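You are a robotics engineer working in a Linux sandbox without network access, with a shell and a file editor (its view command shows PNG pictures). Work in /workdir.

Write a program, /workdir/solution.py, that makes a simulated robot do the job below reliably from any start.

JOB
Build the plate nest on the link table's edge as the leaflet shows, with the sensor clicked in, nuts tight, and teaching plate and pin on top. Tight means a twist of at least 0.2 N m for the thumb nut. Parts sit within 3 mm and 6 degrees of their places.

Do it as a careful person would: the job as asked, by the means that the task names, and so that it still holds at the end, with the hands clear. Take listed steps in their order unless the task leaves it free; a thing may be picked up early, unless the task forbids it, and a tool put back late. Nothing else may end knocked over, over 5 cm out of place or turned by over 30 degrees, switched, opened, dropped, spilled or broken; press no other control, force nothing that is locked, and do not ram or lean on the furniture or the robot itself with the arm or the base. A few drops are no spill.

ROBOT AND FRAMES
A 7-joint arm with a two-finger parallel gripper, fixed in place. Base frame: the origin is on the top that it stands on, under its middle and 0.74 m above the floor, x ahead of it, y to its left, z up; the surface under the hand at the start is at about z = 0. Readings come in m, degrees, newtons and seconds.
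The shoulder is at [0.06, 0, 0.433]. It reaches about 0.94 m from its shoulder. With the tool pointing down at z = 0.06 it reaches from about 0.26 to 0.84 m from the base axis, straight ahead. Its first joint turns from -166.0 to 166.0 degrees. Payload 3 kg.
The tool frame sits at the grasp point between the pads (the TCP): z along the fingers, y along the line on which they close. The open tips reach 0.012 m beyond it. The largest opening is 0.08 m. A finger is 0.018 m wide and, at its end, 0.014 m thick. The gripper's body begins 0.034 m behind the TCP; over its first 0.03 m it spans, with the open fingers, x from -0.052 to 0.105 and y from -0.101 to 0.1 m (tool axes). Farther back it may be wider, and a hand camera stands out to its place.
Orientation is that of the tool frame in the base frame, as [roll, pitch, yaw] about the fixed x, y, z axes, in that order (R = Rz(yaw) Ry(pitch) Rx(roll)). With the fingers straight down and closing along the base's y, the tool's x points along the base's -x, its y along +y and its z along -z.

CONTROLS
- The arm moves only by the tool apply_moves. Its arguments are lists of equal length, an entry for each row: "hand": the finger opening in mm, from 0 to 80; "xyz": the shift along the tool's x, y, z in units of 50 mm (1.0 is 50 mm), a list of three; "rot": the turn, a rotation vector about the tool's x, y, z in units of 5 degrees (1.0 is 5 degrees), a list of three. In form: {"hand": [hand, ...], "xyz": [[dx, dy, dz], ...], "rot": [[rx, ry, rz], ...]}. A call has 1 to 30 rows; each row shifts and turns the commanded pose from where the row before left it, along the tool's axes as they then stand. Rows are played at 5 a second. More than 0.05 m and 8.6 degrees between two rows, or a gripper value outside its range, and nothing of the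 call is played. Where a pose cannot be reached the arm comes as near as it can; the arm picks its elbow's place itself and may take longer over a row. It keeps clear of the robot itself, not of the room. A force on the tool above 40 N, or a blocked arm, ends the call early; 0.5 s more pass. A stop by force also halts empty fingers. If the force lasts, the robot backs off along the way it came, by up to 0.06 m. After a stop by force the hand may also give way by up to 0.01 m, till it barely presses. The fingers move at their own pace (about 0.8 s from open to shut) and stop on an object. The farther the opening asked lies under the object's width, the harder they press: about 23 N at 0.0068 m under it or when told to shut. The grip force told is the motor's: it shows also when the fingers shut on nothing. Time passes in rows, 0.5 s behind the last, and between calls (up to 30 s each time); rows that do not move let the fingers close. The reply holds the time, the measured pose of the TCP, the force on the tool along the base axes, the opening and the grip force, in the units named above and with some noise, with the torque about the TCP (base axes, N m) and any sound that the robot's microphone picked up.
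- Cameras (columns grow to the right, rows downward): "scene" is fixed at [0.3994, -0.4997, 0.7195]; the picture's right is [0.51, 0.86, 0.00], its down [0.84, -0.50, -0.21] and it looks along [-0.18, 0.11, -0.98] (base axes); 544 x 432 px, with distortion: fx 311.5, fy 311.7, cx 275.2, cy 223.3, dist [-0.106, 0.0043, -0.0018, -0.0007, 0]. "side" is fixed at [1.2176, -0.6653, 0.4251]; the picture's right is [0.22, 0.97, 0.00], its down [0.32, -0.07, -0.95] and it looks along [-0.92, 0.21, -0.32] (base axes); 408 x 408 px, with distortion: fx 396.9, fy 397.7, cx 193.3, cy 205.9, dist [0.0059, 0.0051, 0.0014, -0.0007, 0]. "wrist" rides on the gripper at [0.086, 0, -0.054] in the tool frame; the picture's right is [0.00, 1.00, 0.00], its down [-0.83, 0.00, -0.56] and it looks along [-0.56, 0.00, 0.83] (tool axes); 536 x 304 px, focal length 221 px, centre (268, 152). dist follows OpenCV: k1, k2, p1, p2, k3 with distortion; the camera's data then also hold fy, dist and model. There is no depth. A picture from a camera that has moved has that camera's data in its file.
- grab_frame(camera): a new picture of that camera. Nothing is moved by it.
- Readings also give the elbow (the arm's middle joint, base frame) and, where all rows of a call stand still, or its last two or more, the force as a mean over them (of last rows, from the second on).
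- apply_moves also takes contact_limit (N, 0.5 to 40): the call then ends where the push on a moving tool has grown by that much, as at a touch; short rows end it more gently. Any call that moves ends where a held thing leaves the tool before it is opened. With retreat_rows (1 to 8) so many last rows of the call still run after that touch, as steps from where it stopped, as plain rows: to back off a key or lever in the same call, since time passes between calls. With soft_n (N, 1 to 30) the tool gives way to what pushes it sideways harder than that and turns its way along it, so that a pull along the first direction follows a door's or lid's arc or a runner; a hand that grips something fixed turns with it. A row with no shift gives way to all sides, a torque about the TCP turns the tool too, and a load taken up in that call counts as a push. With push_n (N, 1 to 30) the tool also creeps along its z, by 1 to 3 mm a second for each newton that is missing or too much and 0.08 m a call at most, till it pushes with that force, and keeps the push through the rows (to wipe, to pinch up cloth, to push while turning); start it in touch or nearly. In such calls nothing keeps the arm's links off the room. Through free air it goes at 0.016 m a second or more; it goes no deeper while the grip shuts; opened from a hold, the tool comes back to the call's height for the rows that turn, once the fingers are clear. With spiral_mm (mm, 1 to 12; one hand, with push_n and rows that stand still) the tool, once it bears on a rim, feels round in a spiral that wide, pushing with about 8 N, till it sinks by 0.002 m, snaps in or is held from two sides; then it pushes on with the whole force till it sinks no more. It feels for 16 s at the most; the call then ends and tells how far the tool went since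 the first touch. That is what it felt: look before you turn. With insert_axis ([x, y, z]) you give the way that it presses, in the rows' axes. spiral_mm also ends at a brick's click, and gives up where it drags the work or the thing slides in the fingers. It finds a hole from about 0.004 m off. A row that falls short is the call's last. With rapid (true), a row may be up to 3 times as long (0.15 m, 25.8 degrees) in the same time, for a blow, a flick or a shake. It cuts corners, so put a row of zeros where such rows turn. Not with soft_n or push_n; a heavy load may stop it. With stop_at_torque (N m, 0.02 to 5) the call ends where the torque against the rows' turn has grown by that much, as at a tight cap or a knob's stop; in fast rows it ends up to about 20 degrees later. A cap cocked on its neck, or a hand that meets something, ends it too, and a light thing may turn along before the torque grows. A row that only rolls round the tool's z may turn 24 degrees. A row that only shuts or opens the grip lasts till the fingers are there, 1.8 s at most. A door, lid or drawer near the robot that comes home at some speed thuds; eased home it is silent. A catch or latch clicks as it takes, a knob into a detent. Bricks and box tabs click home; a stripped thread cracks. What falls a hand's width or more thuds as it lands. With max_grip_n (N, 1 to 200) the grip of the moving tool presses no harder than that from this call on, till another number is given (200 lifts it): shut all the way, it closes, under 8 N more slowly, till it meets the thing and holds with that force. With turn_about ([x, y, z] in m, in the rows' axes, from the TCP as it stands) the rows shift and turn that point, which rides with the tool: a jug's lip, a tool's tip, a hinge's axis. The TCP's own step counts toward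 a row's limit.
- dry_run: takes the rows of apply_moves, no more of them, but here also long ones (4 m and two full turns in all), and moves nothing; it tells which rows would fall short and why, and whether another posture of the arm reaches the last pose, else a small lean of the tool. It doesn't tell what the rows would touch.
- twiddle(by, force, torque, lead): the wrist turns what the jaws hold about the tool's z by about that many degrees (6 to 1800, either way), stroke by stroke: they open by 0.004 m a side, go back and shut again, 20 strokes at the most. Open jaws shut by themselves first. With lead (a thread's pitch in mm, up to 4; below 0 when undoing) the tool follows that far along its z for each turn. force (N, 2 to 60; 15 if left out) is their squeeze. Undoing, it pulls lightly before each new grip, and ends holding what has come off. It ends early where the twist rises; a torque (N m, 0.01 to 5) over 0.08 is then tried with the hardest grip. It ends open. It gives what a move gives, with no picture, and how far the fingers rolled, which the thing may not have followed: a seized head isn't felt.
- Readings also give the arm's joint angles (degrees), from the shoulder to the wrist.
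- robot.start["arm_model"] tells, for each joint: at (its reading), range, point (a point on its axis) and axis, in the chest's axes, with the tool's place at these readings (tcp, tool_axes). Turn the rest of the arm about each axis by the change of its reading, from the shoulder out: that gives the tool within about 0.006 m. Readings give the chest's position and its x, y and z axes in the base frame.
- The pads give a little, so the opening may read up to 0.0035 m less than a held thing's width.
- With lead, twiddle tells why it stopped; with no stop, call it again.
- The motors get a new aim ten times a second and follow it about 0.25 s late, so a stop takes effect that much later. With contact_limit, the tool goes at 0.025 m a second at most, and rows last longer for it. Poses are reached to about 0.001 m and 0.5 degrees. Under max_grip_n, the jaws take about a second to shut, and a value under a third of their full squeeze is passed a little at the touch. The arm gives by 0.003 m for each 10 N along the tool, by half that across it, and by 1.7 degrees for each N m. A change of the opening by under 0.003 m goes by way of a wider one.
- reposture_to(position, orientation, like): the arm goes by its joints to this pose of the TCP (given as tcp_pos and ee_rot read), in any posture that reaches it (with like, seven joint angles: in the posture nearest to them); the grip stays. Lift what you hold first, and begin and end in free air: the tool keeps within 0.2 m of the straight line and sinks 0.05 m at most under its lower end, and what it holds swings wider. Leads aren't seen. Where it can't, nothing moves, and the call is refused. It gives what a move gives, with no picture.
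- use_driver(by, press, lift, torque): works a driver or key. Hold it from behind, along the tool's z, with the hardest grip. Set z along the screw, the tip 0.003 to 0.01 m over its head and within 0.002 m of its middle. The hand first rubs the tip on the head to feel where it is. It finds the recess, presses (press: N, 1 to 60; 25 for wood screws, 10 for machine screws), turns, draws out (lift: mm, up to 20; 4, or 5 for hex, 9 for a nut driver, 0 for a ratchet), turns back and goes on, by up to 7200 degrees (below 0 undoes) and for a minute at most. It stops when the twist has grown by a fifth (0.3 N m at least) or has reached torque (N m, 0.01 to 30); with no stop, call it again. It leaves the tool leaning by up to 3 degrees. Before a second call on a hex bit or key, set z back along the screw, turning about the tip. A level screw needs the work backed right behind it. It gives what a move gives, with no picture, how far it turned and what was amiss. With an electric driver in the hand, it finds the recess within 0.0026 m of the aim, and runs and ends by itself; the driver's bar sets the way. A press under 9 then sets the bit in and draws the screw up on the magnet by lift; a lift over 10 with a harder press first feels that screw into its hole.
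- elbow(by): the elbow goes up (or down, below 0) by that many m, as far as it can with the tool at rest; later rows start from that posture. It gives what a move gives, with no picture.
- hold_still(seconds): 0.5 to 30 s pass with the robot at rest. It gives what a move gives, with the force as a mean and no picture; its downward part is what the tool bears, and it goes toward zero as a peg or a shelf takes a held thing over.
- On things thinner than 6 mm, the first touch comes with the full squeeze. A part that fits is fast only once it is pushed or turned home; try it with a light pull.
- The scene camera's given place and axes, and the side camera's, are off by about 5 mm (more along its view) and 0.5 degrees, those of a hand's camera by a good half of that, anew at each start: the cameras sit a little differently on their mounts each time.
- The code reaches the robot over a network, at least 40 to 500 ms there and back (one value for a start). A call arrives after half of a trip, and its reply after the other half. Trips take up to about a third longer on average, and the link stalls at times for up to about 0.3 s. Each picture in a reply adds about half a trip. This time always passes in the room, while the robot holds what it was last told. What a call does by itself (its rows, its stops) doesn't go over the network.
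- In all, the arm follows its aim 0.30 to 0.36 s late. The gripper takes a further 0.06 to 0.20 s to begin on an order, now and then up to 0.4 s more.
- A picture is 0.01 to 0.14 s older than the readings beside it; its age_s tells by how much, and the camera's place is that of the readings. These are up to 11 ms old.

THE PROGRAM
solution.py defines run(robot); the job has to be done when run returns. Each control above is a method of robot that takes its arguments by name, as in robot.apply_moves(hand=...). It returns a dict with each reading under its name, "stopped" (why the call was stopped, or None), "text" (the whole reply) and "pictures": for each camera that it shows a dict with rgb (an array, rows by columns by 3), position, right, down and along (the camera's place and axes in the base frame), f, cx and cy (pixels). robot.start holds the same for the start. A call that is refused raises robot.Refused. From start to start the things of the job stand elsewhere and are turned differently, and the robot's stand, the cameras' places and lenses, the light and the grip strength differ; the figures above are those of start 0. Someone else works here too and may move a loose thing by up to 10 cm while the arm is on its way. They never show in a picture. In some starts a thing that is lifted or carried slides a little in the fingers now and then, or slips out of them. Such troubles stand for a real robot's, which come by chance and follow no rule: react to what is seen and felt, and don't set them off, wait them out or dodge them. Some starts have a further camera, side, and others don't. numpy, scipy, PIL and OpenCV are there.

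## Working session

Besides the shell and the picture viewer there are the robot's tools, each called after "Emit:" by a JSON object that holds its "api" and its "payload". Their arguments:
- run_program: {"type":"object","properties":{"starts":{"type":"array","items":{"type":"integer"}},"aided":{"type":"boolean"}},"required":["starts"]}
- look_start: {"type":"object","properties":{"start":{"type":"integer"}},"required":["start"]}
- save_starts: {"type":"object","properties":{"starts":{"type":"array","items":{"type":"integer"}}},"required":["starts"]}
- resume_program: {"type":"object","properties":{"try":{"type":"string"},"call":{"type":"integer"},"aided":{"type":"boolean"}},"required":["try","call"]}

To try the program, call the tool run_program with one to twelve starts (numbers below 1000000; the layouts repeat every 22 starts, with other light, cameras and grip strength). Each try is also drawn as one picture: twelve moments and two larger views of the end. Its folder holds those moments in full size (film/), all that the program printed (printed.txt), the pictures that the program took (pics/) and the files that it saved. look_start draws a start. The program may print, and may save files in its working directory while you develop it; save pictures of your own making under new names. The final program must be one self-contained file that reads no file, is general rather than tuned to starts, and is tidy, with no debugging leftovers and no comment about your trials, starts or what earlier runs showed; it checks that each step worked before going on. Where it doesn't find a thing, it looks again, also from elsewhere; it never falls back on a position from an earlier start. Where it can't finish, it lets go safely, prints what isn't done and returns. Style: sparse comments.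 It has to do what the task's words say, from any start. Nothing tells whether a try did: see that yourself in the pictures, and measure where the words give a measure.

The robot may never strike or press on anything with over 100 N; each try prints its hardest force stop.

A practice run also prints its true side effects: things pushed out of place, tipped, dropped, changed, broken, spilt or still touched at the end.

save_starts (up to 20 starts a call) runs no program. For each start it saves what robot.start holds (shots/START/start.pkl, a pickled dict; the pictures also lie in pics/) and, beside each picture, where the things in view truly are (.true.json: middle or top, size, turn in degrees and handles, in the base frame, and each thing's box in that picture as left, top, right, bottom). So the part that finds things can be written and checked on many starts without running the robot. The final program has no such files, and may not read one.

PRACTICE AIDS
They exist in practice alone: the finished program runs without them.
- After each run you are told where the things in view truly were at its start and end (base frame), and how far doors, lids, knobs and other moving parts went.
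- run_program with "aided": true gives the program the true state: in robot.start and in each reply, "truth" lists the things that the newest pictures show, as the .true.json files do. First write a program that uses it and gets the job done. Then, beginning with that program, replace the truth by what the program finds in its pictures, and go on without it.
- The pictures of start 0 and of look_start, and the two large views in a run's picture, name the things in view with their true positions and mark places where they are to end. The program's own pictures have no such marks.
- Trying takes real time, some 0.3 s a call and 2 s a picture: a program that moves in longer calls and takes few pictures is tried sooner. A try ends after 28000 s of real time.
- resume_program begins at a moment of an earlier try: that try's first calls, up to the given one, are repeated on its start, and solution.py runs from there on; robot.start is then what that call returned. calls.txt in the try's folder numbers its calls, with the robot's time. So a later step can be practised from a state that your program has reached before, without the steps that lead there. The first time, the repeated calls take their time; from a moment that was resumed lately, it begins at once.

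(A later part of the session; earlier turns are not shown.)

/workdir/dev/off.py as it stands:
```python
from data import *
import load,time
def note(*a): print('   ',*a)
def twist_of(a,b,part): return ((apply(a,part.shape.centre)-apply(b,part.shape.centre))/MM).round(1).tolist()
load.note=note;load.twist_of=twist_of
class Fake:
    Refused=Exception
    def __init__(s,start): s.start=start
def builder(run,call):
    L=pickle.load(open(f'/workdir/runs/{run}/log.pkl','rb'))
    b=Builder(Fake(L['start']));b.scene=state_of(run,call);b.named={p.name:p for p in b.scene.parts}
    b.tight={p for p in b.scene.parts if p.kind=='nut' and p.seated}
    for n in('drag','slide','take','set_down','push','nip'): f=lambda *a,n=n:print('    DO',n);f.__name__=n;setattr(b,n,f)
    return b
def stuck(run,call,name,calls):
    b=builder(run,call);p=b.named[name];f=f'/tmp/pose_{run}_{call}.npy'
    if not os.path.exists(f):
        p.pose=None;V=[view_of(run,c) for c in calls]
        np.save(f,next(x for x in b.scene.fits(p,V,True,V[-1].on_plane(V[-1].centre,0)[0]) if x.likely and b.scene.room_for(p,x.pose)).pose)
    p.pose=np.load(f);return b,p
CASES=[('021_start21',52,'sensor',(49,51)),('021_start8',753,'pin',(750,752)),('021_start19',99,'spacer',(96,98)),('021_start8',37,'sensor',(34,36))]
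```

```bash
cd /workdir && cat src/h_plan.py; head -40 runs/032*/notes.txt
```

```text
# ---------------------------------------------------------------- planning

def across(*headings):
    return [turn(z=heading * DEG)[:3, 1] for heading in headings]


PAD, PAD_MIDDLE, HOVER = 8.7 * MM, 3 * MM, 65 * MM
NUT_GRIP, NUT_OPEN = 18 * MM, 36
PITCHES_UPRIGHT = -30, -20, -10, -5, 0, 5, 10, 20, 30, 37, 44
PITCHES_LYING = -34, -28, -20, -10, 0, 10, 20, 30, 38, 45
ALL_ROUND, LENGTHWISE = across(*range(0, 360, 15)), (UP, -UP)
Hold = collections.namedtuple('Hold', 'width middle floor axes asides offsets', defaults=[()])
HOLDS = {  # in mm: where the pads take a part, what they must stay above, how they close and how far off they may sit
    'sensor': Hold(15.8, (0, 0, 26), 8, ALL_ROUND, (0, 3, 6)),
    'spacer': Hold(43.6, (0, 0, 10), 0, across(0, 180), (0, 10, 20, 30), (12,)),
    'deck': Hold(49.8, (0, 0, 5), 0, across(0, 180), (0, 10, 20), (10,)),
    'nut': Hold(25.8, (0, 0, 11), 0, ALL_ROUND, (0, 3, 6), (11, 22)),
    'guide': Hold(21.8, (0, 0, 24), 12, across(0, 90, 180, 270), (0, 4, 8, 11)),
    'plate': Hold(28.0, (0, 0, 20), 7.2, ALL_ROUND, (0, 3, 6), (11, 21)),
    'pin': Hold(16.0, (0, 0, 29), 18, ALL_ROUND, (0, 3, 6)),
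}
TOWS = {  # further holds, good only for getting a part into the open
    'sensor': [Hold(35.0, (0, 0, 17.5), 0, LENGTHWISE, (0, 3))],
    'spacer': [Hold(18.0, (0, j * 13, 9), 0, LENGTHWISE, (0, 15)) for j in SIDES],
    'nut': [Hold(16.7, (0, 0, 8.3), 0, LENGTHWISE, (0, 3, 6), (12, 24))],
    'guide': [Hold(42.6, (0, 0, 21.3), 0, LENGTHWISE, (0, 3))],
    'pin': [Hold(49.0, (0, 0, 24.7), 0, LENGTHWISE, (0, 3))],
}
PINCHES = {  # holds that do not bear a part's weight but can drag it
    'deck': [Hold(36.5, (i * 56.7, j * 40, 5), 0, across(90, 270), (0,)) for i, j in CORNERS],
}
ASKEW = {  # in degrees: tilts from which a part comes upright by itself when it is let go
    'spacer': ((58, 0, 0),), 'nut': ((0, 14, 0), (0, -14, 0)),
}
ENTRY = {  # how deep a part goes into its place
    'sensor': BRACKET_Z - LINK_Z, 'spacer': STUD_Z - BRACKET_Z, 'deck': STUD_Z - DECK_Z + 10, 'nut': STUD_Z - THREAD_Z,
    'guide': 12, 'plate': 10, 'pin': 19,
}
PRESS_SPOTS = {  # where a fingertip can bear on a part to slide it, in each quarter of its top
    'spacer': ((18, 0), (33, 11)), 'deck': ((20, 0), (58, 0)), 'plate': ((45, 0), (0, 30), (48, 28)), 'nut': ((0, 0),),
}
Plan = collections.namedtuple('Plan', 'cost grasp goal')
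NO_PLAN = Plan(np.inf, None, None)


def crowding(gap):
    return 4 * np.exp(-gap / (2.5 * MM))


def strain(joints):
    """The cost of a stretched arm or a wrist near the end of its turn."""
    roll = abs(joints[6] / DEG + 45)
    stretch, bend = max(45 - joints[3] / DEG, 0), max(-26 - joints[5] / DEG, 0)
    return 0.03 * stretch ** 1.5 + 0.3 * bend + 0.002 * roll + 0.1 * max(roll - 140, 0)


class Grasp:
    """A way to take a part where it lies. With an offset, one finger first sweeps the part to the middle."""

    def __init__(self, part, pose, slant, hold, axis, pitch, rise, aside, offset):
        closing, self.tows = pose[:3, :3] @ axis, hold is not HOLDS[part.kind]
        self.width, self.span, self.offset = hold.width, hold.width + 2 * abs(offset), offset * MM
        yaw = np.arctan2(-closing[0], closing[1])
        floor = apply(pose, part.shape.corners)[:, 2].min() + hold.floor * MM * upright(pose)
        middle = apply(pose, np.array(hold.middle) * MM) + aside * MM * np.array([np.cos(yaw), np.sin(yaw), 0])
        tips = PAD * (abs(np.sin(pitch * DEG)) + np.cos(pitch * DEG))
        above = max(floor + tips + 2.6 * MM - middle[2], 0) + rise * MM
        centred = backed(tool_pose(middle + above * UP, yaw, pitch * DEG), PAD_MIDDLE)
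        self.tool, self.grip = slant @ centred @ shift(y=self.offset), inverse(centred) @ pose
        self.family = (hold.middle, tuple(axis) if part.fold or not upright(pose) else (), pitch, aside, rise)
        self.cost = 0.04 * lean(self.tool) + 0.003 * max(abs(pitch) - 20, 0) ** 2
        self.cost += 1.5 * abs(aside) / max(*hold.asides, 1)
        self.cost += 0.3 * rise if above < tips or not rise else np.inf
        self.cost += self.tows * (2.5 + 0.04 * abs(pitch)) + 0.7 * np.sqrt(abs(offset))
        self.opening = self.approach = self.exit = self.like = self.effort = None

    @classmethod
    def all(cls, part, pose, holds=None):
        rises = (0, 3.5, 7) if part.slant(pose) > 5 * DEG else (0,)
        slant, pose = pose @ inverse(part.levelled(pose)), part.levelled(pose)
        pitches, found = PITCHES_UPRIGHT if upright(pose) else PITCHES_LYING, []
        for hold in holds or [HOLDS[part.kind]] + TOWS.get(part.kind, []):
            axes = [axis for axis in hold.axes if abs(pose[2, :3] @ axis) < 0.13]
            asides = {(i * aside, 0) for aside in hold.asides for i in SIDES}
            offsets = {(0, i * offset) for offset in hold.offsets for i in SIDES}
            found += [cls(part, pose, slant, hold, axis, pitch, rise, *shifts)
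                      for axis, pitch, rise, shifts in itertools.product(axes, pitches, rises, asides | offsets)]
        return sorted((grasp for grasp in found if grasp.cost < np.inf), key=lambda grasp: grasp.cost)


class Planner:
    """Chooses how to take one part from among other things, and where to put it."""

    def __init__(self, scene, model, part, things=None):
        self.scene, self.model, self.part = scene, model, part
        self.room = Room(scene.known(part) if things is None else things, model)
        self.grasps = {}

    def reaching(self, grasp):
        """The cost of getting the fingers round the part."""
        room, tool = self.room, grasp.tool
        if room.hand_gap(tool, grasp.span + 5) < 0 or HAND.depth(apply(grasp.grip, self.part.skin)).min() < 3 * MM:
            return np.inf
        if grasp.offset and room.gap(self.part.shape, tool @ grasp.grip) < 2 * MM:
            return np.inf
        bumps = sum(distance(tool, bump) < 0.012 and abs(tool[:3, 1] @ bump[:3, 1]) > 0.85 for bump in self.scene.bumps)
        for flip in (0, 1, -1):
            joints = room.posture(tool, flip=flip)
            if joints is not None:
                grasp.like = joints if flip else None
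                return self.way_in(grasp) + strain(joints) + 3.5 * bumps + 2.5 * abs(flip)
        return np.inf

    def taking(self, grasp):
        """The cost of getting the fingers round the part and the part out of its place."""
        cost = self.reaching(grasp)
        grasp.exit = self.way_out(grasp) if cost < np.inf else None
        return np.inf if grasp.exit is None else cost + 20 * np.linalg.norm(grasp.exit)

    def within_reach(self, grasp, *tools):
        return all(self.room.posture(tool, grasp.like) is not None for tool in tools)

    def way_in(self, grasp):
        """Chooses the opening and two poses to come by, along the fingers or else from the side; gives the cost."""
        room, tool = self.room, grasp.tool
        over = apply(tool @ grasp.grip, self.part.shape.corners)[:, 2].max() - tool[2, 3] + 0.018
        openings = [min(grasp.span + spare, 80) for spare in (14, 9, 5)]
        ways = [(0, backed(tool, HOVER), backed(tool, 0.045))]
        ways += [(3, shift(*way) @ raised(tool, HOVER), raised(tool, over)) for way in compass(0.05, 8)]
        for extra, hover, knee in ways:
            if room.hand_gap(hover, openings[0]) <= 5 * MM or not self.within_reach(grasp, hover, knee):
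                continue
            path = [blend(tool, knee, t) for t in (0, 0.3, 0.6, 1)] + [blend(knee, hover, 0.5)]
            gaps = [(min(room.hand_gap(pose, opening) for pose in path), opening) for opening in openings]
            options = [(crowding(gap) + crowding((opening - grasp.span) * MM / 2), opening)
                       for gap, opening in gaps if gap > 0]
            if options:
                cost, grasp.opening = min(options)
                grasp.approach = [inverse(tool) @ hover, inverse(tool) @ knee]
                return cost + extra
        return np.inf

    def way_out(self, grasp):
        """The sideways move, if any is needed, after which the part can rise."""
        def gaps(tool):
            return np.array([self.room.gap(self.part.shape, tool @ grasp.grip), self.room.hand_gap(tool, grasp.width)])

        tool = raised(grasp.tool, 2 * MM)
        least = np.minimum(gaps(tool) - 0.5 * MM, (2.5 * MM, 1.5 * MM))
        ways = [way for length in (6, 12, 20, 32, 48) for way in compass(length * MM, 12)]
        for way in [np.zeros(3)] + ways:
            out = shift(*way) @ tool
            path = [raised(out, h * MM) for h in (30, 40, 20, 10, 50, 70)]
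            path += [blend(tool, out, t) for t in (1, 0.6, 0.3)]
            if all(np.all(gaps(pose) > least) for pose in path) and self.within_reach(grasp, raised(out, 0.07)):
                return way
        return None

    def leaving(self, grasp, goal, entry):
        """The cost of bringing the held part down onto the goal, so deep into a seat, and letting it go."""
        room, tool = self.room, goal @ inverse(grasp.grip)
        if lean(tool) > 64 or room.hand_gap(tool, grasp.width + 7) < -0.5 * MM:
            return np.inf
        above = raised(tool, entry + 0.035)
        gap = min(room.hand_gap(pose, grasp.width + 7) for pose in (
            raised(tool, 6 * MM), blend(tool, above, 0.5), above, backed(raised(tool, 3 * MM), 0.03)))
        joints = room.posture(tool) if gap > 0 else None
        if joints is None or room.posture(above) is None:
            return np.inf
        return crowding(gap) + (0.05 if entry else 0.02) * lean(tool) + strain(joints)

    def best_leaving(self, grasp, goal, entry):
        """The cheapest of the goal's alike turns."""
        count = self.part.fold or 24
        goals = [goal @ turn(z=2 * np.pi * i / count) for i in range(count)]
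        return min(((self.leaving(grasp, goal, entry), goal) for goal in goals), key=lambda pair: pair[0])

    def best(self, pose, goal, entry, limit):
        """The cheapest way under the limit to bring the part from this pose to the goal."""
        if pose.tobytes() not in self.grasps:
            self.grasps[pose.tobytes()] = Grasp.all(self.part, pose)
        plan, leavings = NO_PLAN, {}
        for grasp in self.grasps[pose.tobytes()]:
            if grasp.cost + leavings.get(grasp.family, [0])[0] + 0.4 >= limit or (entry and grasp.tows):
                continue
            if grasp.effort is None:
                grasp.effort = grasp.cost + self.taking(grasp)
            if grasp.effort < limit:
                if grasp.family not in leavings:
                    cost, turned = self.best_leaving(grasp, goal, entry)
                    leavings[grasp.family] = cost, turned @ inverse(grasp.grip)
                cost, tool = leavings[grasp.family]
                if grasp.effort + cost < limit:
                    limit = grasp.effort + cost
                    plan = Plan(limit, grasp, tool @ grasp.grip)
        return plan

    def takes(self, pose):
        return any(self.taking(grasp) < 9 for grasp in Grasp.all(self.part, pose))

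    def to_seat(self, pose, seat, limit=13.0):
        return self.best(pose, seat, ENTRY[self.part.kind] * MM, limit)

    def openness(self, places):
        """For places on the table: the room round the part there, and what crowding and reach would cost."""
        radius = np.linalg.norm((places - self.model.shoulder)[:, :2], axis=1)
        free = self.scene.inland(places) + 0.03
        for thing, height in itertools.product(self.room.things, (0.005, 0.04, 0.085)):
            gaps = thing.bulk.depth(apply(inverse(thing.pose), places + height * UP))
            free = np.minimum(free, gaps - 3 * thing.berth)
        size = self.part.shape.high[:2].min()
        free = np.where(self.scene.inland(places) > self.part.shape.radius + 0.02, free - size, -1)
        return free, 25 * np.maximum(0.08 - free, 0) + 12 * np.maximum(np.abs(radius - 0.52) - 0.13, 0)

    def stopovers(self, near, rest):
        """Poses in the open in which the part can be let go, each with the pose that it then rests in."""
        part, places = self.part, disc(0.78, 0.02) + self.model.shoulder * (1, 1, 0)
        free, cost = self.openness(places)
        cost = cost + 2 * np.linalg.norm(places - near, axis=1)
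        spots = distinct(places[free > 0.015][np.argsort(cost[free > 0.015])][:250], 0.06)[:6]
        tilts = ASKEW.get(part.kind, ()) if upright(rest) else [14 * i * np.cross(UP, rest[:3, 2]) for i in SIDES]
        for release in [rest] + [grounded(part.shape, turn(*np.radians(tilt)) @ rest) for tilt in tilts]:
            count = 8 if release[2, 2] < 0.999 else 8 // (part.fold or 8)
            for place in (shift(*spot) @ turn(z=i * np.pi / 4) for spot in spots for i in range(count)):
                if min(self.room.gap(part.shape, place @ pose) for pose in (release, rest)) > 12 * MM:
                    yield place @ release, place @ rest

    def to_stopover(self, pose, rest, later, seat, limit):
        """A way to a place where, as things will stand later, the part is handy."""
        for release, settled in later.stopovers(pose[:3, 3], rest):
            plan = self.best(pose, release, 0, limit)
            if plan.grasp and later.handy(settled, seat):
                return plan
        return NO_PLAN

    def handy(self, pose, seat):
        """Whether the part is easy to seat from there or, if it lies on its side, to stand up."""
        plan = self.to_seat(pose, seat, 5.5) if upright(pose) else self.to_stopover(pose, np.eye(4), self, seat, 12)
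        return plan.grasp is not None

    def fingertip_poses(self, pose):
        """Tool poses in which the shut fingertips bear on the part."""
        if not self.part.standing(pose):
            return []
        top = self.part.shape.solids[0][1, 0, 2] / MM
        spots = {(i * x, j * y, top) for x, y in PRESS_SPOTS.get(self.part.kind, ()) for i, j in CORNERS}
        spots = [apply(pose, np.array(spot) * MM) for spot in sorted(spots, key=np.linalg.norm)]
        return [tool_pose(spot, yaw * DEG, pitch * DEG) @ shift(9 * MM * np.sign(pitch), 0, -11.7 * MM)
                for pitch in (0, 12, -12, 24, -24, 36) for spot in spots for yaw in range(0, 360, 20)]

    def hand_clear(self, tool, opening):
        return self.room.hand_gap(tool, opening) > 1.5 * MM and self.room.posture(tool) is not None

    def shoves(self, pose, later, spins):
        """Free ways along the table towards the open, the best first; each is a list of ever longer moves."""
        room, shape = self.room, self.part.shape
        centre, least = apply(pose, shape.centre) * (1, 1, 0), min(room.gap(shape, pose) - 0.5 * MM, 4 * MM)
        ways = disc(0.2, 0.0125)
        ways = ways[np.argsort(later.openness(centre + ways)[1] + 4 * np.linalg.norm(ways, axis=1))]
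        for way, spin in itertools.product(distinct(ways, 0.02), spins):
            count = int((np.linalg.norm(way) + abs(spin) * shape.radius) / (10 * MM))
            moves = [shift(*t * way) @ about(centre, turn(z=t * spin)) for t in np.linspace(0, 1, count + 1)[1:]]
            if count > 1 and all(room.gap(shape, move @ pose) > least for move in moves[::-1]):
                yield moves

    def shove(self, pose, tools, opening, spins, later, good):
        """One of the tool poses, and the moves by which it gets the part along the table to a good place."""
        for moves in itertools.islice(self.shoves(pose, later, spins), 14 * len(spins) if tools else 0):
            clear = (all(self.hand_clear(move @ tool, opening) for move in moves[::-2]) for tool in tools)
            index = next(itertools.compress(itertools.count(), clear), None)
            if index is not None and good(moves[-1] @ pose):
                return index, moves
        return None, None

    def freer(self, before, after):
        places = np.array([apply(pose, self.part.shape.centre) * (1, 1, 0) for pose in (before, after)])
        costs = self.openness(places)[1]
        return costs[1] < costs[0] - 0.1

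    def drag(self, pose, later, seat):
        """A pinch on the part, and the moves to drag it by. At a middling lean the pads would ride up the taper."""
        if self.part.kind not in PINCHES or not upright(pose):
            return None
        grasps = Grasp.all(self.part, pose, PINCHES[self.part.kind])
        options = [(grasp.cost + self.reaching(grasp), grasp) for grasp in grasps if not 15 < lean(grasp.tool) < 33]
        grasps = [grasp for cost, grasp in sorted(options, key=lambda option: option[0])[:16] if cost < 14]
        tools, spins = [grasp.tool for grasp in grasps], np.radians([0, 30, -30, 60, -60])
        index, moves = self.shove(pose, tools, 45, spins, later, lambda end: later.handy(end, seat))
        return moves and (grasps[index], moves)

    def slide(self, pose, later, seat):
        """Where to press on the part with a fingertip, and the way to slide it."""
        def cost(tool):
            return crowding(self.room.hand_gap(tool, 0) / 2) + 0.04 * lean(tool) + strain(self.room.posture(tool))

        itself = Room([self.part.at(pose)], self.model)
        tools = (tool for tool in self.fingertip_poses(pose) if itself.hand_gap(raised(tool, 3 * MM), 0) > 1.5 * MM
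                 and all(self.hand_clear(place, 0) for place in (tool, raised(tool, 0.03), backed(tool, HOVER))))
        tools = sorted(itertools.islice(tools, 30), key=cost)
        index, moves = self.shove(pose, tools, 0, [0], later, lambda end: later.handy(end, seat))
        return moves and (tools[index], moves[-1][:3, 3])

    def nip(self, pose, later):
        """A light pinch at any angle to the part, and the way to draw it by."""
        grasps = []
        for heading in np.arange(0, 360, 15) * DEG:
            axes = turn(z=-heading) @ pose
            skin = apply(axes, self.part.skin)
            length, width, _ = np.ptp(skin, axis=0) / MM
            hold = Hold(width, apply(inverse(axes), (skin.min(0) + skin.max(0)) / 2) / MM, 0, (), (0.4 * length,))
            grasps += [Grasp(self.part, pose, np.eye(4), hold, axes[1, :3], pitch, 0, 0.2 * i * length, 0)
                       for pitch in (-34, -20, 0, 20, 30, 38, 45, 52) for i in range(-2, 3) if width < 72]
        options = ((grasp.cost + self.reaching(grasp), grasp) for grasp in sorted(grasps, key=lambda grasp: grasp.cost))
        options = itertools.islice((option for option in options if option[0] < 19), 24)
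        grasps = [grasp for _, grasp in sorted(options, key=lambda option: option[0])]
        tools = [grasp.tool for grasp in grasps]
        index, moves = self.shove(pose, tools, 25, [0], later, lambda end: later.freer(pose, end))
        return moves and (grasps[index], moves[-1][:3, 3])

    def behind(self, pose, way):
        """Tool poses in which the shut fingertips stand ready to push the part that way."""
        ahead, skin = unit(way), apply(pose, self.part.skin)
        aside, centre = np.cross(UP, ahead), apply(pose, self.part.shape.centre)
        for pitch, offset, quarter in itertools.product((0, 15, -15, 30, -30, 44), (0, 6, -6, 12, -12), range(4)):
            tool = tool_pose((0, 0, 0), np.arctan2(ahead[1], ahead[0]) + quarter * np.pi / 2, pitch * DEG)
            tips = apply(tool, grid((-9, 9), (-14, 14), [11.7]) * MM)
            low = tips[tips[:, 2] < tips[:, 2].min() + 1 * MM]
            across = (skin - centre) @ aside - offset * MM
            if np.abs(across).min() < 6 * MM:
                back = (tips @ ahead).max() - ((skin[np.abs(across) < 16 * MM] - centre) @ ahead).min() + 3 * MM
                place = centre + (offset * MM - low.mean(0) @ aside) * aside - back * ahead
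                yield shift(*place[:2], skin[:, 2].min() + 3.5 * MM - low[0, 2]) @ tool

    def push(self, pose, later):
        """Where to begin pushing the part with the fingertips, and the way."""
        itself = Room([self.part.at(pose)], self.model)
        for moves in itertools.islice(self.shoves(pose, later, [0]), 80):
            way = moves[:6][-1][:3, 3]
            for tool in self.behind(pose, way) if later.freer(pose, shift(*way) @ pose) else ():
                path = (tool, shift(*way) @ tool, shift(*way / 2) @ tool, backed(tool, 0.03), backed(tool, HOVER))
                clear = all(self.hand_clear(place, 0) for place in path)
                if clear and min(itself.hand_gap(place, 0) for place in (tool, backed(tool, 0.03))) > 1 * MM:
                    return tool, way
        return None

    def stroke(self, seat):
        """The yaw from which an upright hand can turn a nut farthest, and how far."""
        outward = np.arctan2(*(seat[:3, 3] - self.model.shoulder)[1::-1])
        yaws = outward + np.arange(360, 89, -15) * DEG
        tools = [tool_pose(seat[:3, 3] + NUT_GRIP * UP, yaw) for yaw in yaws]
        clear = [self.room.hand_gap(tool, NUT_OPEN) > 0 and self.room.posture(tool) is not None for tool in tools]
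        runs = [[yaws[i] for i in run] for free, run in itertools.groupby(range(len(yaws)), clear.__getitem__) if free]
        run = max(runs, key=len, default=[0.0])
        return run[0], run[0] - run[-1]
[3] deck e0.67 c0.64 px895 at [  52.5 -141.2   -0. ] up1.00
[5] deck e0.71 c0.68 px1365 at [  52.4 -141.3   -0. ] up1.00
[5] OUT deck inf None ('drag', ((-56.7, -40, 5), (np.float64(-1.0), np.float64(6.123233995736766e-17), np.float64(0.0)), 37, 0, 0), [-150.0, -125.0, 0.0, 0.0, 0.0, 0.0])
[9] hover deck e0.70 c0.70 px1248 at [  52.2 -140.6   -0. ] up1.00 1 [-0.3  0.7 -0. ]
[11] at deck e0.71 c0.68 px2582 at [  52.6 -140.4   -0.5] up1.00 [ 0.5  0.2 -0.5] arm [1.6 0.2 2.8]
[12] STOP apply_moves stopped in row 2: the held thing left the tool; the commanded pose is now the measured one
[12] gap 0.0
[13] TROUBLE the deck was missed
[17] deck e0.53 c0.30 px695 at [  54.4 -109.3   -0. ] up1.00
[17] deck None
[23] deck None
[28] deck None
[30] deck None
[32] deck e0.18 c0.36 px518 at [ 38.1 -90.1  -0. ] up1.00
[32] deck None
[34] deck e0.43 c0.80 px315 at [ 184.4 -134.1   86.6] up0.68
[36] deck None
[38] deck None
[41] deck None
[44] deck None
[46] deck None
[48] deck None
[51] deck None
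[54] deck None
[56] OUT first nut 3.6 (False, (20, -3, 0), 0.0) None
[59] hover first nut e0.56 c0.97 px160 at [ 366.1 -392.7    0. ] up1.00 1 [ 0.3 -0.3  0. ]
[61] at first nut e0.52 c0.97 px217 at [ 3.661e+02 -3.926e+02 -1.000e-01] up1.00 [ 0.   0.1 -0.1] arm [-0.7 -0.8 -0.6]
[62] gap 25.8 20.9
[67] grip  e0.53 [0.2, 0.0, 0.1, -0.1, -0.1, -0.0] e0.49 [-0.8, 0.0, 0.8, 0.1, -0.3, 0.0] e0.53 [0.2, 0.0, 0.1, -0.1, -0.1, -0.0]
[69] STOP apply_moves stopped in row 7: the force on the tool changed by as much as was asked; the commanded pose now lies on the row's line, as far along as the 
[69] down [ 0.  -0.  -0.1]
[71] PLAN sensor 0.4 ((0, 0, 0), 0.0)
[75] hover sensor e0.57 c0.93 px194 at [ 727.2 -306.8    0. ] up1.00 1 [-1.  -0.4 -0. ]
[77] at sensor e0.56 c0.96 px523 at [ 7.273e+02 -3.068e+02 -2.000e-01] up1.00 [ 0.1  0.  -0.2] arm [-0.7  1.2  2.3]
[78] gap 15.3 20.7
[84] grip  e0.24 [0.1, 0.0, -0.1, -0.1, 0.5, 0.0] e0.17 [-0.5, -0.0, 1.2, 0.1, 0.1, -0.0] e0.29 [-3.3, -0.1, 1.6, 0.3, 0.5, -0.0]
[84] base link table e0.73 c0.86 px1269 at [ 300.4 -349.9   -0.8] up1.00 [ 0.5 -0.1 -0.7]
[86] STOP apply_moves stopped in row 4: it sank and bears again, or is held from two sides; the commanded pose is now the measured one
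[86] press [-0.4  0.2  0.9] ['snap']
[89] seat sensor e0.48 c0.93 px168 at [ 299.8 -349.8   44.7] up1.00 [-0.1  0.1 -0.1] 0.6 proud e0.25 [-0.   0.1  2.7]
```

```bash
cd /workdir && cat src/b_parts.py src/c_arm.py
```

```text
# ---------------------------------------------------------------- the kit and its surroundings

SIDES = (-1, 1)
CORNERS = ((-1, 1), (1, 1), (1, -1), (-1, -1))
STUD_X, GUIDE_X, GUIDE_Y = 30.0, 61.4, 40.25
LINK_Z, BRACKET_Z, DECK_Z, THREAD_Z, STUD_Z = 44.9, 51.8, 79.8, 85.9, 92.0


def stud_holes(z):
    return [ring(8.6, z)] + [ring(3.45, z, i * STUD_X, 0, 16) for i in SIDES]


def link_shape():
    solids = [box(-123, 123, -26, 103.6, 32.5, LINK_Z), box(-56, 56, -30.6, 26, LINK_Z, BRACKET_Z),
              box(-56, 56, -30.6, -26, 24.4, LINK_Z)]
    for i in SIDES:
        solids += [rod(2.9, BRACKET_Z, STUD_Z, i * STUD_X, 0, 16), box(i * 93.5, i * 116.5, -40, -16, 0, 3),
                   box(i * 93.5, i * 116.5, -16, 94, 0, 32.5)]
    marks = [ring(8.4, BRACKET_Z), ring(7, LINK_Z, -70, 72.1)]
    marks += [ring(4.15, LINK_Z, i * 105.2, y, 12) for i in SIDES for y in (0.1, 80.5)]
    return Shape(solids, marks, 3.0)


def deck_shape():
    wing = [(35.9, -24.9), (48, -53.4), (71, -53.4), (75, -49.4), (75, 49.4), (71, 53.4), (48, 53.4), (35.9, 24.9)]
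    solids = [box(-35.9, 35.9, -24.9, 24.9, 0, 10)] + [prism([(i * x, y) for x, y in wing], 0, 10) for i in SIDES]
    return Shape(solids, stud_holes(10) + [square(6.3, 10, i * GUIDE_X, j * GUIDE_Y) for i, j in CORNERS], 3.0)


def guide_shape():
    wall = [(10.9, 32.4), (10.9, 42.6), (6.8, 42.6), (3.1, 38.1), (3.1, 32.4)]
    mitre = [(u, u, z) for u, z in wall]
    return Shape([box(-5.9, 5.9, -5.9, 5.9, 0, 12), box(-10.9, 10.9, -10.9, 10.9, 12, 32.4),
                  loft([(u, -10.9, z) for u, z in wall], mitre), loft([(-10.9, u, z) for u, z in wall], mitre)],
                 spacing=2.0)


def wedge(half, side):
    return loft(*[[(x, y, z) for y, z in side] for x in (-half, half)])


LINK = link_shape()
LEAFLET = Shape([wedge(210, [(-96, 0), (57, 265), (60, 263), (-92, 0)])], spacing=12.0)
HOLDER = Shape([box(-100, 100, -50, 50, 0, 18.6)], [square(6.6, 18.6, x, -27.5) for x in (-75, -25, 25, 75)], 4.0)
LEAFLET_BULK = Shape([wedge(211, [(-98, 0), (56, 267), (62, 264), (-90, 0)]), box(-211, 211, -96, 99, 0, 4),
                      wedge(130, [(-94, 0), (52, 255), (58, 255), (98, 0)])])
STAND = Shape([box(-202, 152, -128, 218, 72, 101), rod(110, 0, 72), rod(40, 101, 900, -150, 170, 12),
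               box(-95, 132, -95, 95, 101, 118), box(-90, 60, -68, 68, 118, 200), rod(70, 118, 330, 60, 0, 12)])
SHAPES = {
    'sensor': Shape([rod(7.8, 0, 34.7)], [ring(4.8, 35.3)], 2.0),
    'spacer': Shape([box(-43, 43, -21.8, 21.8, 0, 18)], stud_holes(18), 2.5),
    'deck': deck_shape(),
    'nut': Shape([rod(12.4, 3.5, 16.7), rod(8, 0, 3.5)], [ring(3.1, z, sides=16) for z in (0, 16.7)], 2.0),
    'guide': guide_shape(),
    'plate': Shape([box(-63.9, 63.9, -42.6, 42.6, 0, 7.2), rod(14, 7.2, 29.7)], [ring(5.1, 29.7)], 3.0),
    'pin': Shape([rod(4.85, 0, 18.8), rod(7.9, 18.8, 37.5), cone(7.9, 37.5, 0.8, 49.4)], spacing=2.0),
}


def finger_solids(side, gap):
    def section(y0, y1, x, z):
        return [(-x, side * (gap / 2 + y0), z), (x, side * (gap / 2 + y0), z),
                (x, side * (gap / 2 + y1), z), (-x, side * (gap / 2 + y1), z)]
    return [loft(section(0, 14, 9, 11.7), section(0, 14, 9, -6)),
            loft(section(7, 14.5, 9, -6), section(15, 26, 10.5, -23)),
            loft(section(9, 26, 10.5, -23), section(9, 26, 10.5, -36))]


@functools.cache
def finger_shape(gap):
    return Shape(finger_solids(-1, gap) + finger_solids(1, gap))


def hand_shape():
    def section(x, y, z):
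        return [(-x, -y, z), (x, -y, z), (x, y, z), (-x, y, z)]
    camera = [(71, -66), (95, -50), (110, -71), (86, -87)]
    return Shape([loft(section(18, 98, -34), section(23, 103, -46)),
                  loft(section(23, 103, -46), section(32, 104, -120)),
                  box(-53, -20, -18, 18, -80, -43), loft(*[[(x, y, z) for x, z in camera] for y in (-14, 14)]),
                  box(28, 80, -6, 6, -100, -70), box(-45, 45, -94, 94, -152, -112), rod(48, -300, -112, sides=12)])


HAND = hand_shape()


def grounded(shape, pose):
    """The pose shifted so that the shape touches z = 0 with its middle over the origin."""
    return shift(*-apply(pose, shape.centre)[:2], -apply(pose, shape.corners)[:, 2].min()) @ pose


class Thing:
    """Something in the scene. Its fold is the number of alike turns about its z; 0 if it is round."""

    def __init__(self, name, shape, colour, fold=1, tumbles=(), bulk=None):
        self.name, self.shape, self.colour, self.fold = name, shape, colour, fold
        self.kind = name.split()[-1]
        self.rests = [np.eye(4)] + [grounded(shape, turn(*np.radians(t))) for t in tumbles]
        self.bulk, self.berth = bulk or shape, 0.0
        self.skin = self.bulk.skin(np.clip(shape.radius / 22, 4 * MM, 15 * MM))
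        spots = thinned(shape.skin(shape.radius / 6)[len(shape.corners):], 60)
        self.spots = shape.centre + 0.9 * (spots - shape.centre)
        self.pose = self.grip = self.width = None
        self.seated = False

    def __repr__(self):
        return self.name

    @property
    def centre(self):
        return apply(self.pose, self.shape.centre)

    def at(self, pose):
        twin = copy.copy(self)
        twin.pose = pose
        return twin

    def levelled(self, pose):
        """The nearest pose in which it could rest on a flat top."""
        ups = [rest[2, :3] for rest in self.rests] + [unit(pose[2, :3] * (1, 1, 0))] * (not self.fold)
        up = pose[:3, :3] @ max(ups, key=pose[2, :3].dot)
        tilt = unit(np.cross(up, UP)) * np.arccos(np.clip(up[2], -1, 1))
        return about(apply(pose, self.shape.centre), turn(*tilt)) @ pose

    def slant(self, pose):
        return angle_between(pose, self.levelled(pose))

    def standing(self, pose):
        return upright(pose) and self.slant(pose) < 0.5 * DEG

    def lookalikes(self, pose):
        """Other ways round in which it would fill much the same space."""
        turns = [turn(x=i * np.pi) @ turn(z=j * np.pi / 2) for i in range(2) for j in range(4 if self.fold else 1)]
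        poses = [pose @ about(self.shape.centre, motion) for motion in turns[1:] if self.fold < 2]
        return [pose for pose in poses if self.slant(pose) < 56 * DEG]


def kit():
    side, over = (0, 90, 0), (180, 0, 0)
    sides = (side, (0, -90, 0), (90, 0, 0), (-90, 0, 0), over)
    table = [('sensor', 'orange', 0, (side, over)), ('spacer', 'blue', 2, (side, (90, 0, 0))), ('deck', 'white', 2, ()),
             ('first nut', 'yellow', 0, (side, over)), ('second nut', 'yellow', 0, (side, over)),
             ('red guide', 'red', 1, sides), ('first black guide', 'black', 1, sides),
             ('second black guide', 'black', 1, sides), ('third black guide', 'black', 1, sides),
             ('plate', 'yellow', 2, ()), ('pin', 'steel', 0, (side,))]
    return [Thing(name, SHAPES[name.split()[-1]], *rest) for name, *rest in table]


# ---------------------------------------------------------------- the arm

CAMERA = shift(0.086, 0, -0.0535) @ turn(y=-34.18 * DEG) @ turn(z=90 * DEG)


def tool_pose(position, yaw, pitch=0.0):
    """Fingers down, the camera towards yaw; a positive pitch lifts the camera."""
    return shift(*position) @ turn(z=yaw) @ turn(x=np.pi) @ turn(y=pitch)


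def lean(tool):
    return np.degrees(np.arccos(np.clip(-tool[2, 2], -1, 1)))


def reading_pose(reading):
    return frame(reading['tcp_pos'], Rotation.from_euler('xyz', reading['ee_rot'], degrees=True).as_matrix())


class Kinematics:
    def __init__(self, start):
        model = start['arm_model']
        chest = frame(start['chest position'], np.array(start['chest axes']).T)
        self.rest = np.radians(model['at'])
        self.low = np.radians(np.maximum(np.array(model['range'])[:, 0] + 4, [-360, -360, -360, 33, -360, -360, -360]))
        self.spare = np.radians([4, 4, 4, 1.5, 4, 4, 4])
        self.high = np.radians(model['range'])[:, 1] - self.spare
        self.points, self.axes = apply(chest, model['point']), unit(np.array(model['axis']) @ chest[:3, :3].T)
        self.tool = chest @ frame(model['tcp'], np.array(model['tool_axes']).T)
        self.shoulder = self.points[0]

    def forward(self, q):
        """The tool's pose, and a point on each joint's axis with that axis."""
        R, t, points, axes = np.eye(3), np.zeros(3), np.zeros((7, 3)), np.zeros((7, 3))
        for i in range(7):
            points[i], axes[i] = R @ self.points[i] + t, R @ self.axes[i]
            R = R @ cv2.Rodrigues(self.axes[i] * (q[i] - self.rest[i]))[0]
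            t = points[i] - R @ self.points[i]
        return frame(t, R) @ self.tool, points, axes

    def solve(self, pose, seed, slack=0.0):
        """Joint angles near the seed that reach the pose with the elbow up, or None."""
        limits = self.low - slack, self.high + np.minimum(slack, self.spare)
        q, weight, last = np.clip(seed, *limits), np.array([1, 1, 0.15, 1, 1, 1, 1]), np.inf
        for step in range(40):
            tool, points, axes = self.forward(q)
            error = np.r_[pose[:3, 3] - tool[:3, 3], 0.3 * cv2.Rodrigues(pose[:3, :3] @ tool[:3, :3].T)[0][:, 0]]
            size = np.linalg.norm(error)
            if size < 0.4 * MM:
                return q
            if step > 5 and size > 0.97 * last:
                return None
            last = size
            arms = tool[:3, 3] - points
            linear = axes[:, [1, 2, 0]] * arms[:, [2, 0, 1]] - axes[:, [2, 0, 1]] * arms[:, [1, 2, 0]]
            J = np.r_[linear.T, 0.3 * axes.T] * weight
            change = weight * (J.T @ np.linalg.solve(J @ J.T + 1e-4 * np.eye(6), error))
            q = np.clip(q + change * min(1, 0.5 / np.abs(change).max()), *limits)
        return None

    def reach(self, pose, flip=0):
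        """Near the base the wrist can also be turned over, to either side."""
        wrist = pose[:3, 3] - 0.207 * pose[:3, 2] - self.shoulder
        if np.linalg.norm(wrist) > (0.42 if flip else 0.81):
            return None
        azimuth = np.arctan2(wrist[1], wrist[0])
        roll = azimuth - np.arctan2(-pose[0, 1], pose[1, 1]) - 2.1 * flip
        roll = (roll + 225 * DEG) % (2 * np.pi) - 225 * DEG
        far = np.clip((np.hypot(wrist[0], wrist[1]) - 0.2) / 0.55, 0, 1)
        if flip:
            return self.solve(pose, np.array([azimuth + 0.45 * flip, 0.7, -0.26 * flip, 2.6, 2.5 * flip, 0.3, roll]))
        return self.solve(pose, np.array([azimuth, 1.1 * far, 0, 2.8 - 1.7 * far, 0, 0.2 + 0.7 * far, roll]))

    def links(self, q):
        """Spheres round the wrist and the forearm."""
        _, points, axes = self.forward(q)
        wrist, elbow = points[5], points[3]
        centres = [wrist + 0.06 * axes[5], wrist - 0.06 * axes[5], (wrist + points[6]) / 2,
                   0.75 * wrist + 0.25 * elbow, 0.5 * wrist + 0.5 * elbow, 0.25 * wrist + 0.75 * elbow, elbow]
        return np.array(centres), np.array([0.068, 0.068, 0.065, 0.095, 0.085, 0.08, 0.09])


class Arm:
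    """Plays poses as rows and keeps track of the pose that is commanded."""

    def __init__(self, robot):
        self.robot = robot
        self.model = Kinematics(robot.start)
        self.opening, self.sounds = 80.0, []
        self.take(robot.start, rebase=True)

    def take(self, reading, rebase=False):
        self.reading = reading
        self.pose = reading_pose(reading)
        self.joints = np.radians(reading['joint angles'])
        self.gap = reading['finger_gap'] / MM
        self.sounds += re.findall('[a-z]+', str(reading.get('heard', '')))
        if rebase or reading['stopped']:
            self.aim = self.pose
        return reading

    def complaint(self):
        return re.sub(r'^stopped.*?: |( \(|;).*', '', self.reading['stopped'] or 'the arm fell short')

    def play(self, poses, opening=None, step=45 * MM, swing=8.3 * DEG, **options):
        """Moves through the poses; False if the arm was stopped on the way."""
        self.opening = self.opening if opening is None else float(np.clip(opening, 0, 80))
        path = [self.aim]
        for pose in poses:
            start = path[-1]
            count = int(np.ceil(max(distance(start, pose) / step, angle_between(start, pose) / swing, 0.5) - 1e-6))
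            path += [blend(start, pose, (i + 1) / count) for i in range(count)]
        for first in range(0, len(path) - 1, 30):
            part = path[first:first + 31]
            rows = [inverse(a) @ b for a, b in zip(part, part[1:])]
            reading = self.robot.apply_moves(
                hand=[self.opening] * len(rows), xyz=[np.round(r[:3, 3] / (50 * MM), 7).tolist() for r in rows],
                rot=[np.round(rotvec(r) / (5 * DEG), 7).tolist() for r in rows], **options)
            self.aim = part[-1]
            if self.take(reading)['stopped']:
                return False
        return True

    def grip(self, opening, **options):
        return self.play([self.aim], opening, **options)

    def roll(self, angle, sink, swing, **options):
        count = int(abs(angle) / swing) + 1
        poses = [self.aim @ twist(np.array([0, 0, sink, 0, 0, angle]) * (i + 1) / count) for i in range(count)]
        return self.play(poses, swing=swing, **options)

    def press(self, force, slide=np.zeros(3), **options):
        """Presses straight down, and then slides along."""
        to_tool, count = self.aim[:3, :3].T, int(np.ceil(np.linalg.norm(slide) / (4 * MM)))
        rows = [[0.0] * 3] * 4 + [(to_tool @ slide / max(count, 1) / (50 * MM)).tolist()] * count
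        self.take(self.robot.apply_moves(hand=[self.opening] * len(rows), xyz=rows, rot=[[0.0] * 3] * len(rows),
                                         push_n=force, insert_axis=(to_tool @ -UP).tolist(), **options), rebase=True)

    def reposture(self, pose, joints):
        angles = Rotation.from_matrix(pose[:3, :3]).as_euler('xyz', degrees=True)
        self.take(self.robot.reposture_to(position=pose[:3, 3].tolist(), orientation=angles.tolist(),
                                          like=np.degrees(joints).tolist()))
        if not self.reading['stopped']:
            self.aim = pose
```

```bash
cd /workdir && for f in $(grep -l "('drag'" runs/*/notes.txt); do echo "== $f"; grep -A6 "('drag'" $f | sed -e 's/np.float64//g' | cut -c1-210 | grep -v "^\[.*\] hover" | head -12; done 2>/dev/null | head -120
```

```text
== runs/019_start44/notes.txt
[15] OUT deck inf None ('drag', ((-56.7, -40, 5), ((-1.0), (6.123233995736766e-17), (0.0)), 10, 0), [-137.5, -62.5, 0.0, 0.0, 0.0, 0.0]) None
[21] at deck e0.58 c0.82 px3160 at [ 3.470e+01 -1.912e+02 -1.000e-01] up1.00 [-0.1 -0.1 -0.1] arm [-1.6  0.7  1.1]
[22] gap 34.7 33.3
[23] dragged 34.0 [0.9, 0.5, -0.6]
[26] OUT first nut 3.6 (False, (20, -3), 0.0) None None
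== runs/019_start58/notes.txt
[31] OUT deck inf None ('drag', ((56.7, 40, 5), ((-1.0), (6.123233995736766e-17), (0.0)), -5, 0), [-87.5, 50.0, 0.0, 0.0, 0.0, 0.0]) None
[37] at deck e0.52 c0.78 px2432 at [851.6 179.8  -0.9] up1.00 [ 0.4 -0.3 -0.9] arm [-0.9  1.   1. ]
[38] gap 35.9 25.0
[39] dragged 33.7 [0.6, -0.5, -1.5]
[42] OUT first nut 2.6 (False, (20, 0), 0.0) None None
== runs/019_start62/notes.txt
[18] OUT deck inf None ('drag', ((56.7, 40, 5), ((-1.0), (6.123233995736766e-17), (0.0)), 0, 0), [-37.5, 75.0, 0.0, 0.0, 0.0, 0.0]) None
[24] at deck e0.70 c0.72 px2303 at [ 7.254e+02 -4.827e+02 -7.000e-01] up1.00 [ 0.5 -0.3 -0.7] arm [ 0.3 -0.1  0.3]
[25] gap 34.2 35.1
[26] dragged 32.9 [-0.2, -0.4, -1.0]
[29] PLAN sensor 1.0 ((5, 0), 0.0)
== runs/019_start64/notes.txt
[59] OUT deck inf None ('drag', ((-56.7, -40, 5), ((-1.0), (6.123233995736766e-17), (0.0)), 5, 0), [100.0, -125.0, 0.0, 0.0, 0.0, 0.0]) None
[65] at deck e0.77 c0.27 px3168 at [172.7 240.1  -0.6] up1.00 [-0.1  0.2 -0.6] arm [ 0.   1.1 -0.1]
[66] gap 35.3 22.2
[67] dragged 32.800000000000004 [0.9, 0.7, 1.1]
[70] PLAN deck 1.7 ((10, 0), 0.0)
== runs/024_start102/notes.txt
[16] OUT deck inf None ('drag', ((56.7, 40, 5), ((-1.0), (6.123233995736766e-17), (0.0)), -5, 0, 0), [-87.5, 50.0, 0.0, 0.0, 0.0, 0.0])
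[21] at deck e0.73 c0.71 px2442 at [ 8.511e+02  1.795e+02 -5.000e-01] up1.00 [ 0.5 -0.3 -0.5] arm [ 0.1  0.6 -0.5]
[22] gap 35.1 35.4
[23] dragged 33.4 [-0.8, -1.0, -0.4]
[26] OUT first nut 2.7 (False, (20, 0, 0), 0.0) None
== runs/024_start106/notes.txt
[16] OUT deck inf None ('drag', ((56.7, 40, 5), ((-1.0), (6.123233995736766e-17), (0.0)), 0, 0, 0), [-37.5, 75.0, 0.0, 0.0, 0.0, 0.0])
[22] at deck e0.71 c0.72 px2284 at [ 7.254e+02 -4.826e+02 -5.000e-01] up1.00 [ 0.3 -0.3 -0.5] arm [ 0.2 -0.1  1. ]
[23] gap 35.5 32.5
[24] dragged 33.7 [-0.5, -1.2, 0.3]
[27] PLAN sensor 0.9 ((5, 0, 0), 0.0)
== runs/024_start108/notes.txt
[63] OUT deck inf None ('drag', ((-56.7, -40, 5), ((1.0), (-1.8369701987210297e-16), (0.0)), 0, 0, 0), [112.5, -162.5, 0.0, 0.0, 0.0, -30.0])
[69] at deck e0.71 c0.36 px1377 at [166.3 258.3  -0.6] up1.00 [-0.6 -0.2 -0.6] arm [ 0.5 -0.1 -0.2]
[70] gap 35.0 21.6
[71] dragged 31.6 [-0.5, -0.4, -0.1]
[74] PLAN deck 2.8 ((20, 0, 0), 0.0)
== runs/024_start110/notes.txt
[15] OUT deck inf None ('drag', ((-56.7, -40, 5), ((-1.0), (6.123233995736766e-17), (0.0)), 10, 0, 0), [-137.5, -87.5, 0.0, -0.0, -0.0, 30.0])
[21] at deck e0.78 c0.78 px3162 at [  34.3 -191.6   -0.8] up1.00 [ 0.5 -0.  -0.8] arm [3.  0.8 0.5]
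[22] gap 36.4 25.8
[23] dragged 34.099999999999994 [0.0, 0.3, 0.5]
[26] OUT first nut 3.6 (False, (20, -3, 0), 0.0) None
== runs/029_start124/notes.txt
[25] OUT deck inf None ('drag', ((56.7, 40, 5), ((-1.0), (6.123233995736766e-17), (0.0)), -5, 0, 0), [-87.5, 50.0, 0.0, 0.0, 0.0, 0.0])
[31] at deck e0.73 c0.75 px2531 at [ 8.511e+02  1.794e+02 -5.000e-01] up1.00 [ 0.5 -0.2 -0.5] arm [ 0.1  0.  -1. ]
[32] gap 34.4 32.1
[33] dragged 29.4 [-0.6, 0.3, 0.0]
[36] OUT first nut 2.7 (False, (20, 0, 0), 0.0) None
== runs/029_start132/notes.txt
[16] OUT deck inf None ('drag', ((-56.7, -40, 5), ((-1.0), (6.123233995736766e-17), (0.0)), 10, 0, 0), [-25.0, -25.0, 0.0, -0.0, -0.0, 30.0])
[21] STOP apply_moves stopped in row 3: the force on the tool changed by as much as was asked; the commanded pose now lies on the row's line, as far along as the 
[21] TROUBLE the deck could not be got at
[22] deck e0.74 c0.80 px1457 at [  34.3 -191.8   -0. ] up1.00
[25] deck e0.76 c0.79 px2260 at [  34.3 -191.9   -0. ] up1.00
[25] OUT deck inf None ('drag', ((-56.7, 40, 5), ((-1.0), (6.123233995736766e-17), (0.0)), 37, 0, 0), [-25.0, -25.0, 0.0, 0.0, -0.0, 30.0])
[31] at deck e0.88 c0.75 px1349 at [  34.7 -191.4   -0.3] up1.00 [ 0.1 -0.1 -0.3] arm [2.6 0.2 0. ]
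[32] gap 33.1 19.8
[33] dragged 32.099999999999994 [0.2, 1.6, 3.1]
[36] OUT first nut 3.6 (False, (20, -3, 0), 0.0) None
== runs/030_start132/notes.txt
[18] OUT deck inf None ('drag', ((-56.7, -40, 5), ((-1.0), (6.123233995736766e-17), (0.0)), 10, 0, 0), [-25.0, -25.0, 0.0, 0.0, -0.0, 30.0])
[25] at deck e0.42 c0.41 px3242 at [  34.3 -191.9   -0.8] up1.00 [ 0.3 -0.1 -0.8] arm [ 0.2  0.  -1.3]
[26] gap 0.0
[27] TROUBLE the deck was missed
[28] deck None
[31] deck None
== runs/030_start154/notes.txt
[15] OUT deck inf None ('drag', ((-56.7, -40, 5), ((-1.0), (6.123233995736766e-17), (0.0)), 10, 0, 0), [-125.0, -50.0, 0.0, 0.0, 0.0, 0.0])
[21] at deck e0.78 c0.74 px3330 at [  34.2 -191.6   -0.7] up1.00 [ 0.4 -0.  -0.7] arm [ 1.6 -0.7  0.5]
[22] gap 36.0 23.5
[23] dragged 35.0 [1.3, 0.0, -0.8]
[26] OUT first nut 3.5 (False, (20, 0, 0), 0.0) None
== runs/031_start132/notes.txt
[5] OUT deck inf None ('drag', ((-56.7, -40, 5), ((1.0), (-1.8369701987210297e-16), (0.0)), -20, 0, 0), [-150.0, -125.0, 0.0, 0.0, 0.0, 0.0])
[10] at deck e0.60 c0.59 px2348 at [  52.6 -140.7   -0.3] up1.00 [ 0.1  0.3 -0.3] arm [-1.5 -2.9 -1.1]
[11] gap 0.0
[12] TROUBLE the deck was missed
[16] deck None
[18] deck None
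== runs/032_start132/notes.txt
[5] OUT deck inf None ('drag', ((-56.7, -40, 5), ((-1.0), (6.123233995736766e-17), (0.0)), 37, 0, 0), [-150.0, -125.0, 0.0, 0.0, 0.0, 0.0])
[11] at deck e0.71 c0.68 px2582 at [  52.6 -140.4   -0.5] up1.00 [ 0.5  0.2 -0.5] arm [1.6 0.2 2.8]
[12] STOP apply_moves stopped in row 2: the held thing left the tool; the commanded pose is now the measured one
[12] gap 0.0
[13] TROUBLE the deck was missed
[17] deck e0.53 c0.30 px695 at [  54.4 -109.3   -0. ] up1.00
```

```bash
cd /workdir && cat dev/x_132.py dev/resume.py dev/rec.py dev/load.py; cat dev/t20.py
```

```text
def run(robot):
    b=resumed(robot,'030_start132',28);p=b.named['deck']
    undone=b.undone
    b.undone=lambda:[] if b.named['first nut'] in b.tight else undone()
    try: b.work(False)
    except Hopeless as e: print('Stop',e)
    b.withdraw()
def resumed(robot,run,state):
    old=pickle.load(open(f'/workdir/runs/{run}/log.pkl','rb'))['start'];now=robot.start
    robot.start=old;b=Builder(robot);b.arm.take(now,rebase=True)
    st=pickle.load(open(f'/workdir/runs/{run}/state{state}.pkl','rb'));s=b.scene
    for t in [s.link,s.leaflet,s.holder]+s.parts:
        t.pose,t.grip,t.seated=st['things'][t.name]
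        if t.name==st['held']: b.held=t;t.width=st.get('width') or HOLDS[t.kind].width
    s.table=st['table'];b.lens.__dict__.update(st['lens']);b.arm.opening=st['opening']
    b.tight={b.named[n] for n in st.get('tight',[])};b.last_seen={b.named[n]:p for n,p in st.get('last',{}).items()}
    return b
import pickle,time,traceback,glob,os
LOG=open('notes.txt','w');LOUD=False
T0=[time.time(),None]
def note(*a):
    r=T0[1]
    print(f'[{len(r.log)}]' if r else '',*a,flush=True,file=LOG)
    if LOUD: print(f'[{len(r.log)}]' if r else '',*a,flush=True)
def twist_of(a,b,part):
    return ((apply(a,part.shape.centre)-apply(b,part.shape.centre))/MM).round(1).tolist()+(rotvec(a@inverse(b))/DEG).round(1).tolist()
def checkpoint(b):
    s=b.scene
    pickle.dump(dict(things={t.name:(t.pose,t.grip,t.seated) for t in [s.link,s.leaflet,s.holder]+s.parts},table=s.table,lens=b.lens.__dict__,
      held=b.held and b.held.name,tight=[t.name for t in b.tight],last={t.name:p for t,p in b.last_seen.items()},opening=b.arm.opening,width=b.held and b.held.width),open(f'state{len(T0[1].log)}.pkl','wb'))
class Recorder:
    def __init__(s,robot): s.robot,s.start,s.Refused,s.log=robot,robot.start,robot.Refused,[]
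    def __getattr__(s,name):
        def call(**kw):
            t=time.process_time()
            try: r=getattr(s.robot,name)(**kw)
            except s.Refused as e:
                s.log.append((name,kw,str(e),t));note('REFUSED',name,str(e)[:200]);raise
            s.log.append((name,kw,r,t))
            if r.get('stopped'): note('STOP',name,str(r['stopped'])[:140])
            return r
        return call
_run=run
def run(robot):
    r=Recorder(robot);T0[1]=r
    try: _run(r)
    except Exception: traceback.print_exc(file=__import__('sys').stdout)
    finally:
        pickle.dump(dict(start=r.start,log=r.log),open('log.pkl','wb'));print('cpu',round(time.process_time()),'real',round(time.time()-T0[0]),'calls',len(r.log))
import glob,os,sys
os.environ['OPENBLAS_NUM_THREADS']='1'
def source(): return ''.join(open(f).read() for f in sorted(glob.glob('/workdir/src/[a-z]_*.py')))
if __name__=='__main__':
    s=source()
    for f in sys.argv[1:]: s+='\n\n'+open(f).read()
    open('/workdir/solution.py','w').write(s)
else:
    for f in sorted(glob.glob('/workdir/src/[a-z]_*.py')): exec(compile(open(f).read(),f,'exec'),globals())
from off import *
run='030_start132'
b=builder(run,28);p=b.named['deck'];p.pose=None
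for calls in ((25,),(25,31),(31,),(25,31,33),(31,33,45,53)):
    V=[view_of(run,c) for c in calls]
    F=b.scene.fits(p,V,True,np.array([0.034,-0.19,0.005]))
    print(calls)
    for f in F[:3]:
        pts=apply(f.pose,p.skin)
        print('  ',f,b.scene.room_for(p,f.pose),{t.name:round(t.bulk.depth(apply(inverse(t.pose),pts)).min()/MM,1) for t in (b.scene.stand,b.scene.leaflet)})
p.pose=F[0].pose;np.save('/tmp/deck132.npy',p.pose)
t=time.time();print(b.bring_out(p),time.time()-t)
b.scene.give_berth(False);print(b.bring_out(p),time.time()-t)
print(b.nudge(p),time.time()-t)
ims=[]
for c in (31,33,45,50):
    v=view_of(run,c);im=cv2.resize((255*(v.image[...,::-1]/255)**0.5).astype(np.uint8),None,fx=1.8,fy=1.8)
    for r in (110,):
        for q in v.project(np.array(ring(r,0,sides=90))*MM): cv2.circle(im,tuple(int(x) for x in (q+0.5)*1.8),1,(0,0,255),-1)
    for q in v.project(apply(p.pose,p.shape.corners)): cv2.circle(im,tuple(int(x) for x in (q+0.5)*1.8),2,(255,0,0),-1)
    ims.append(im)
from montage import montage
montage(ims,2,'view/m.png')
```

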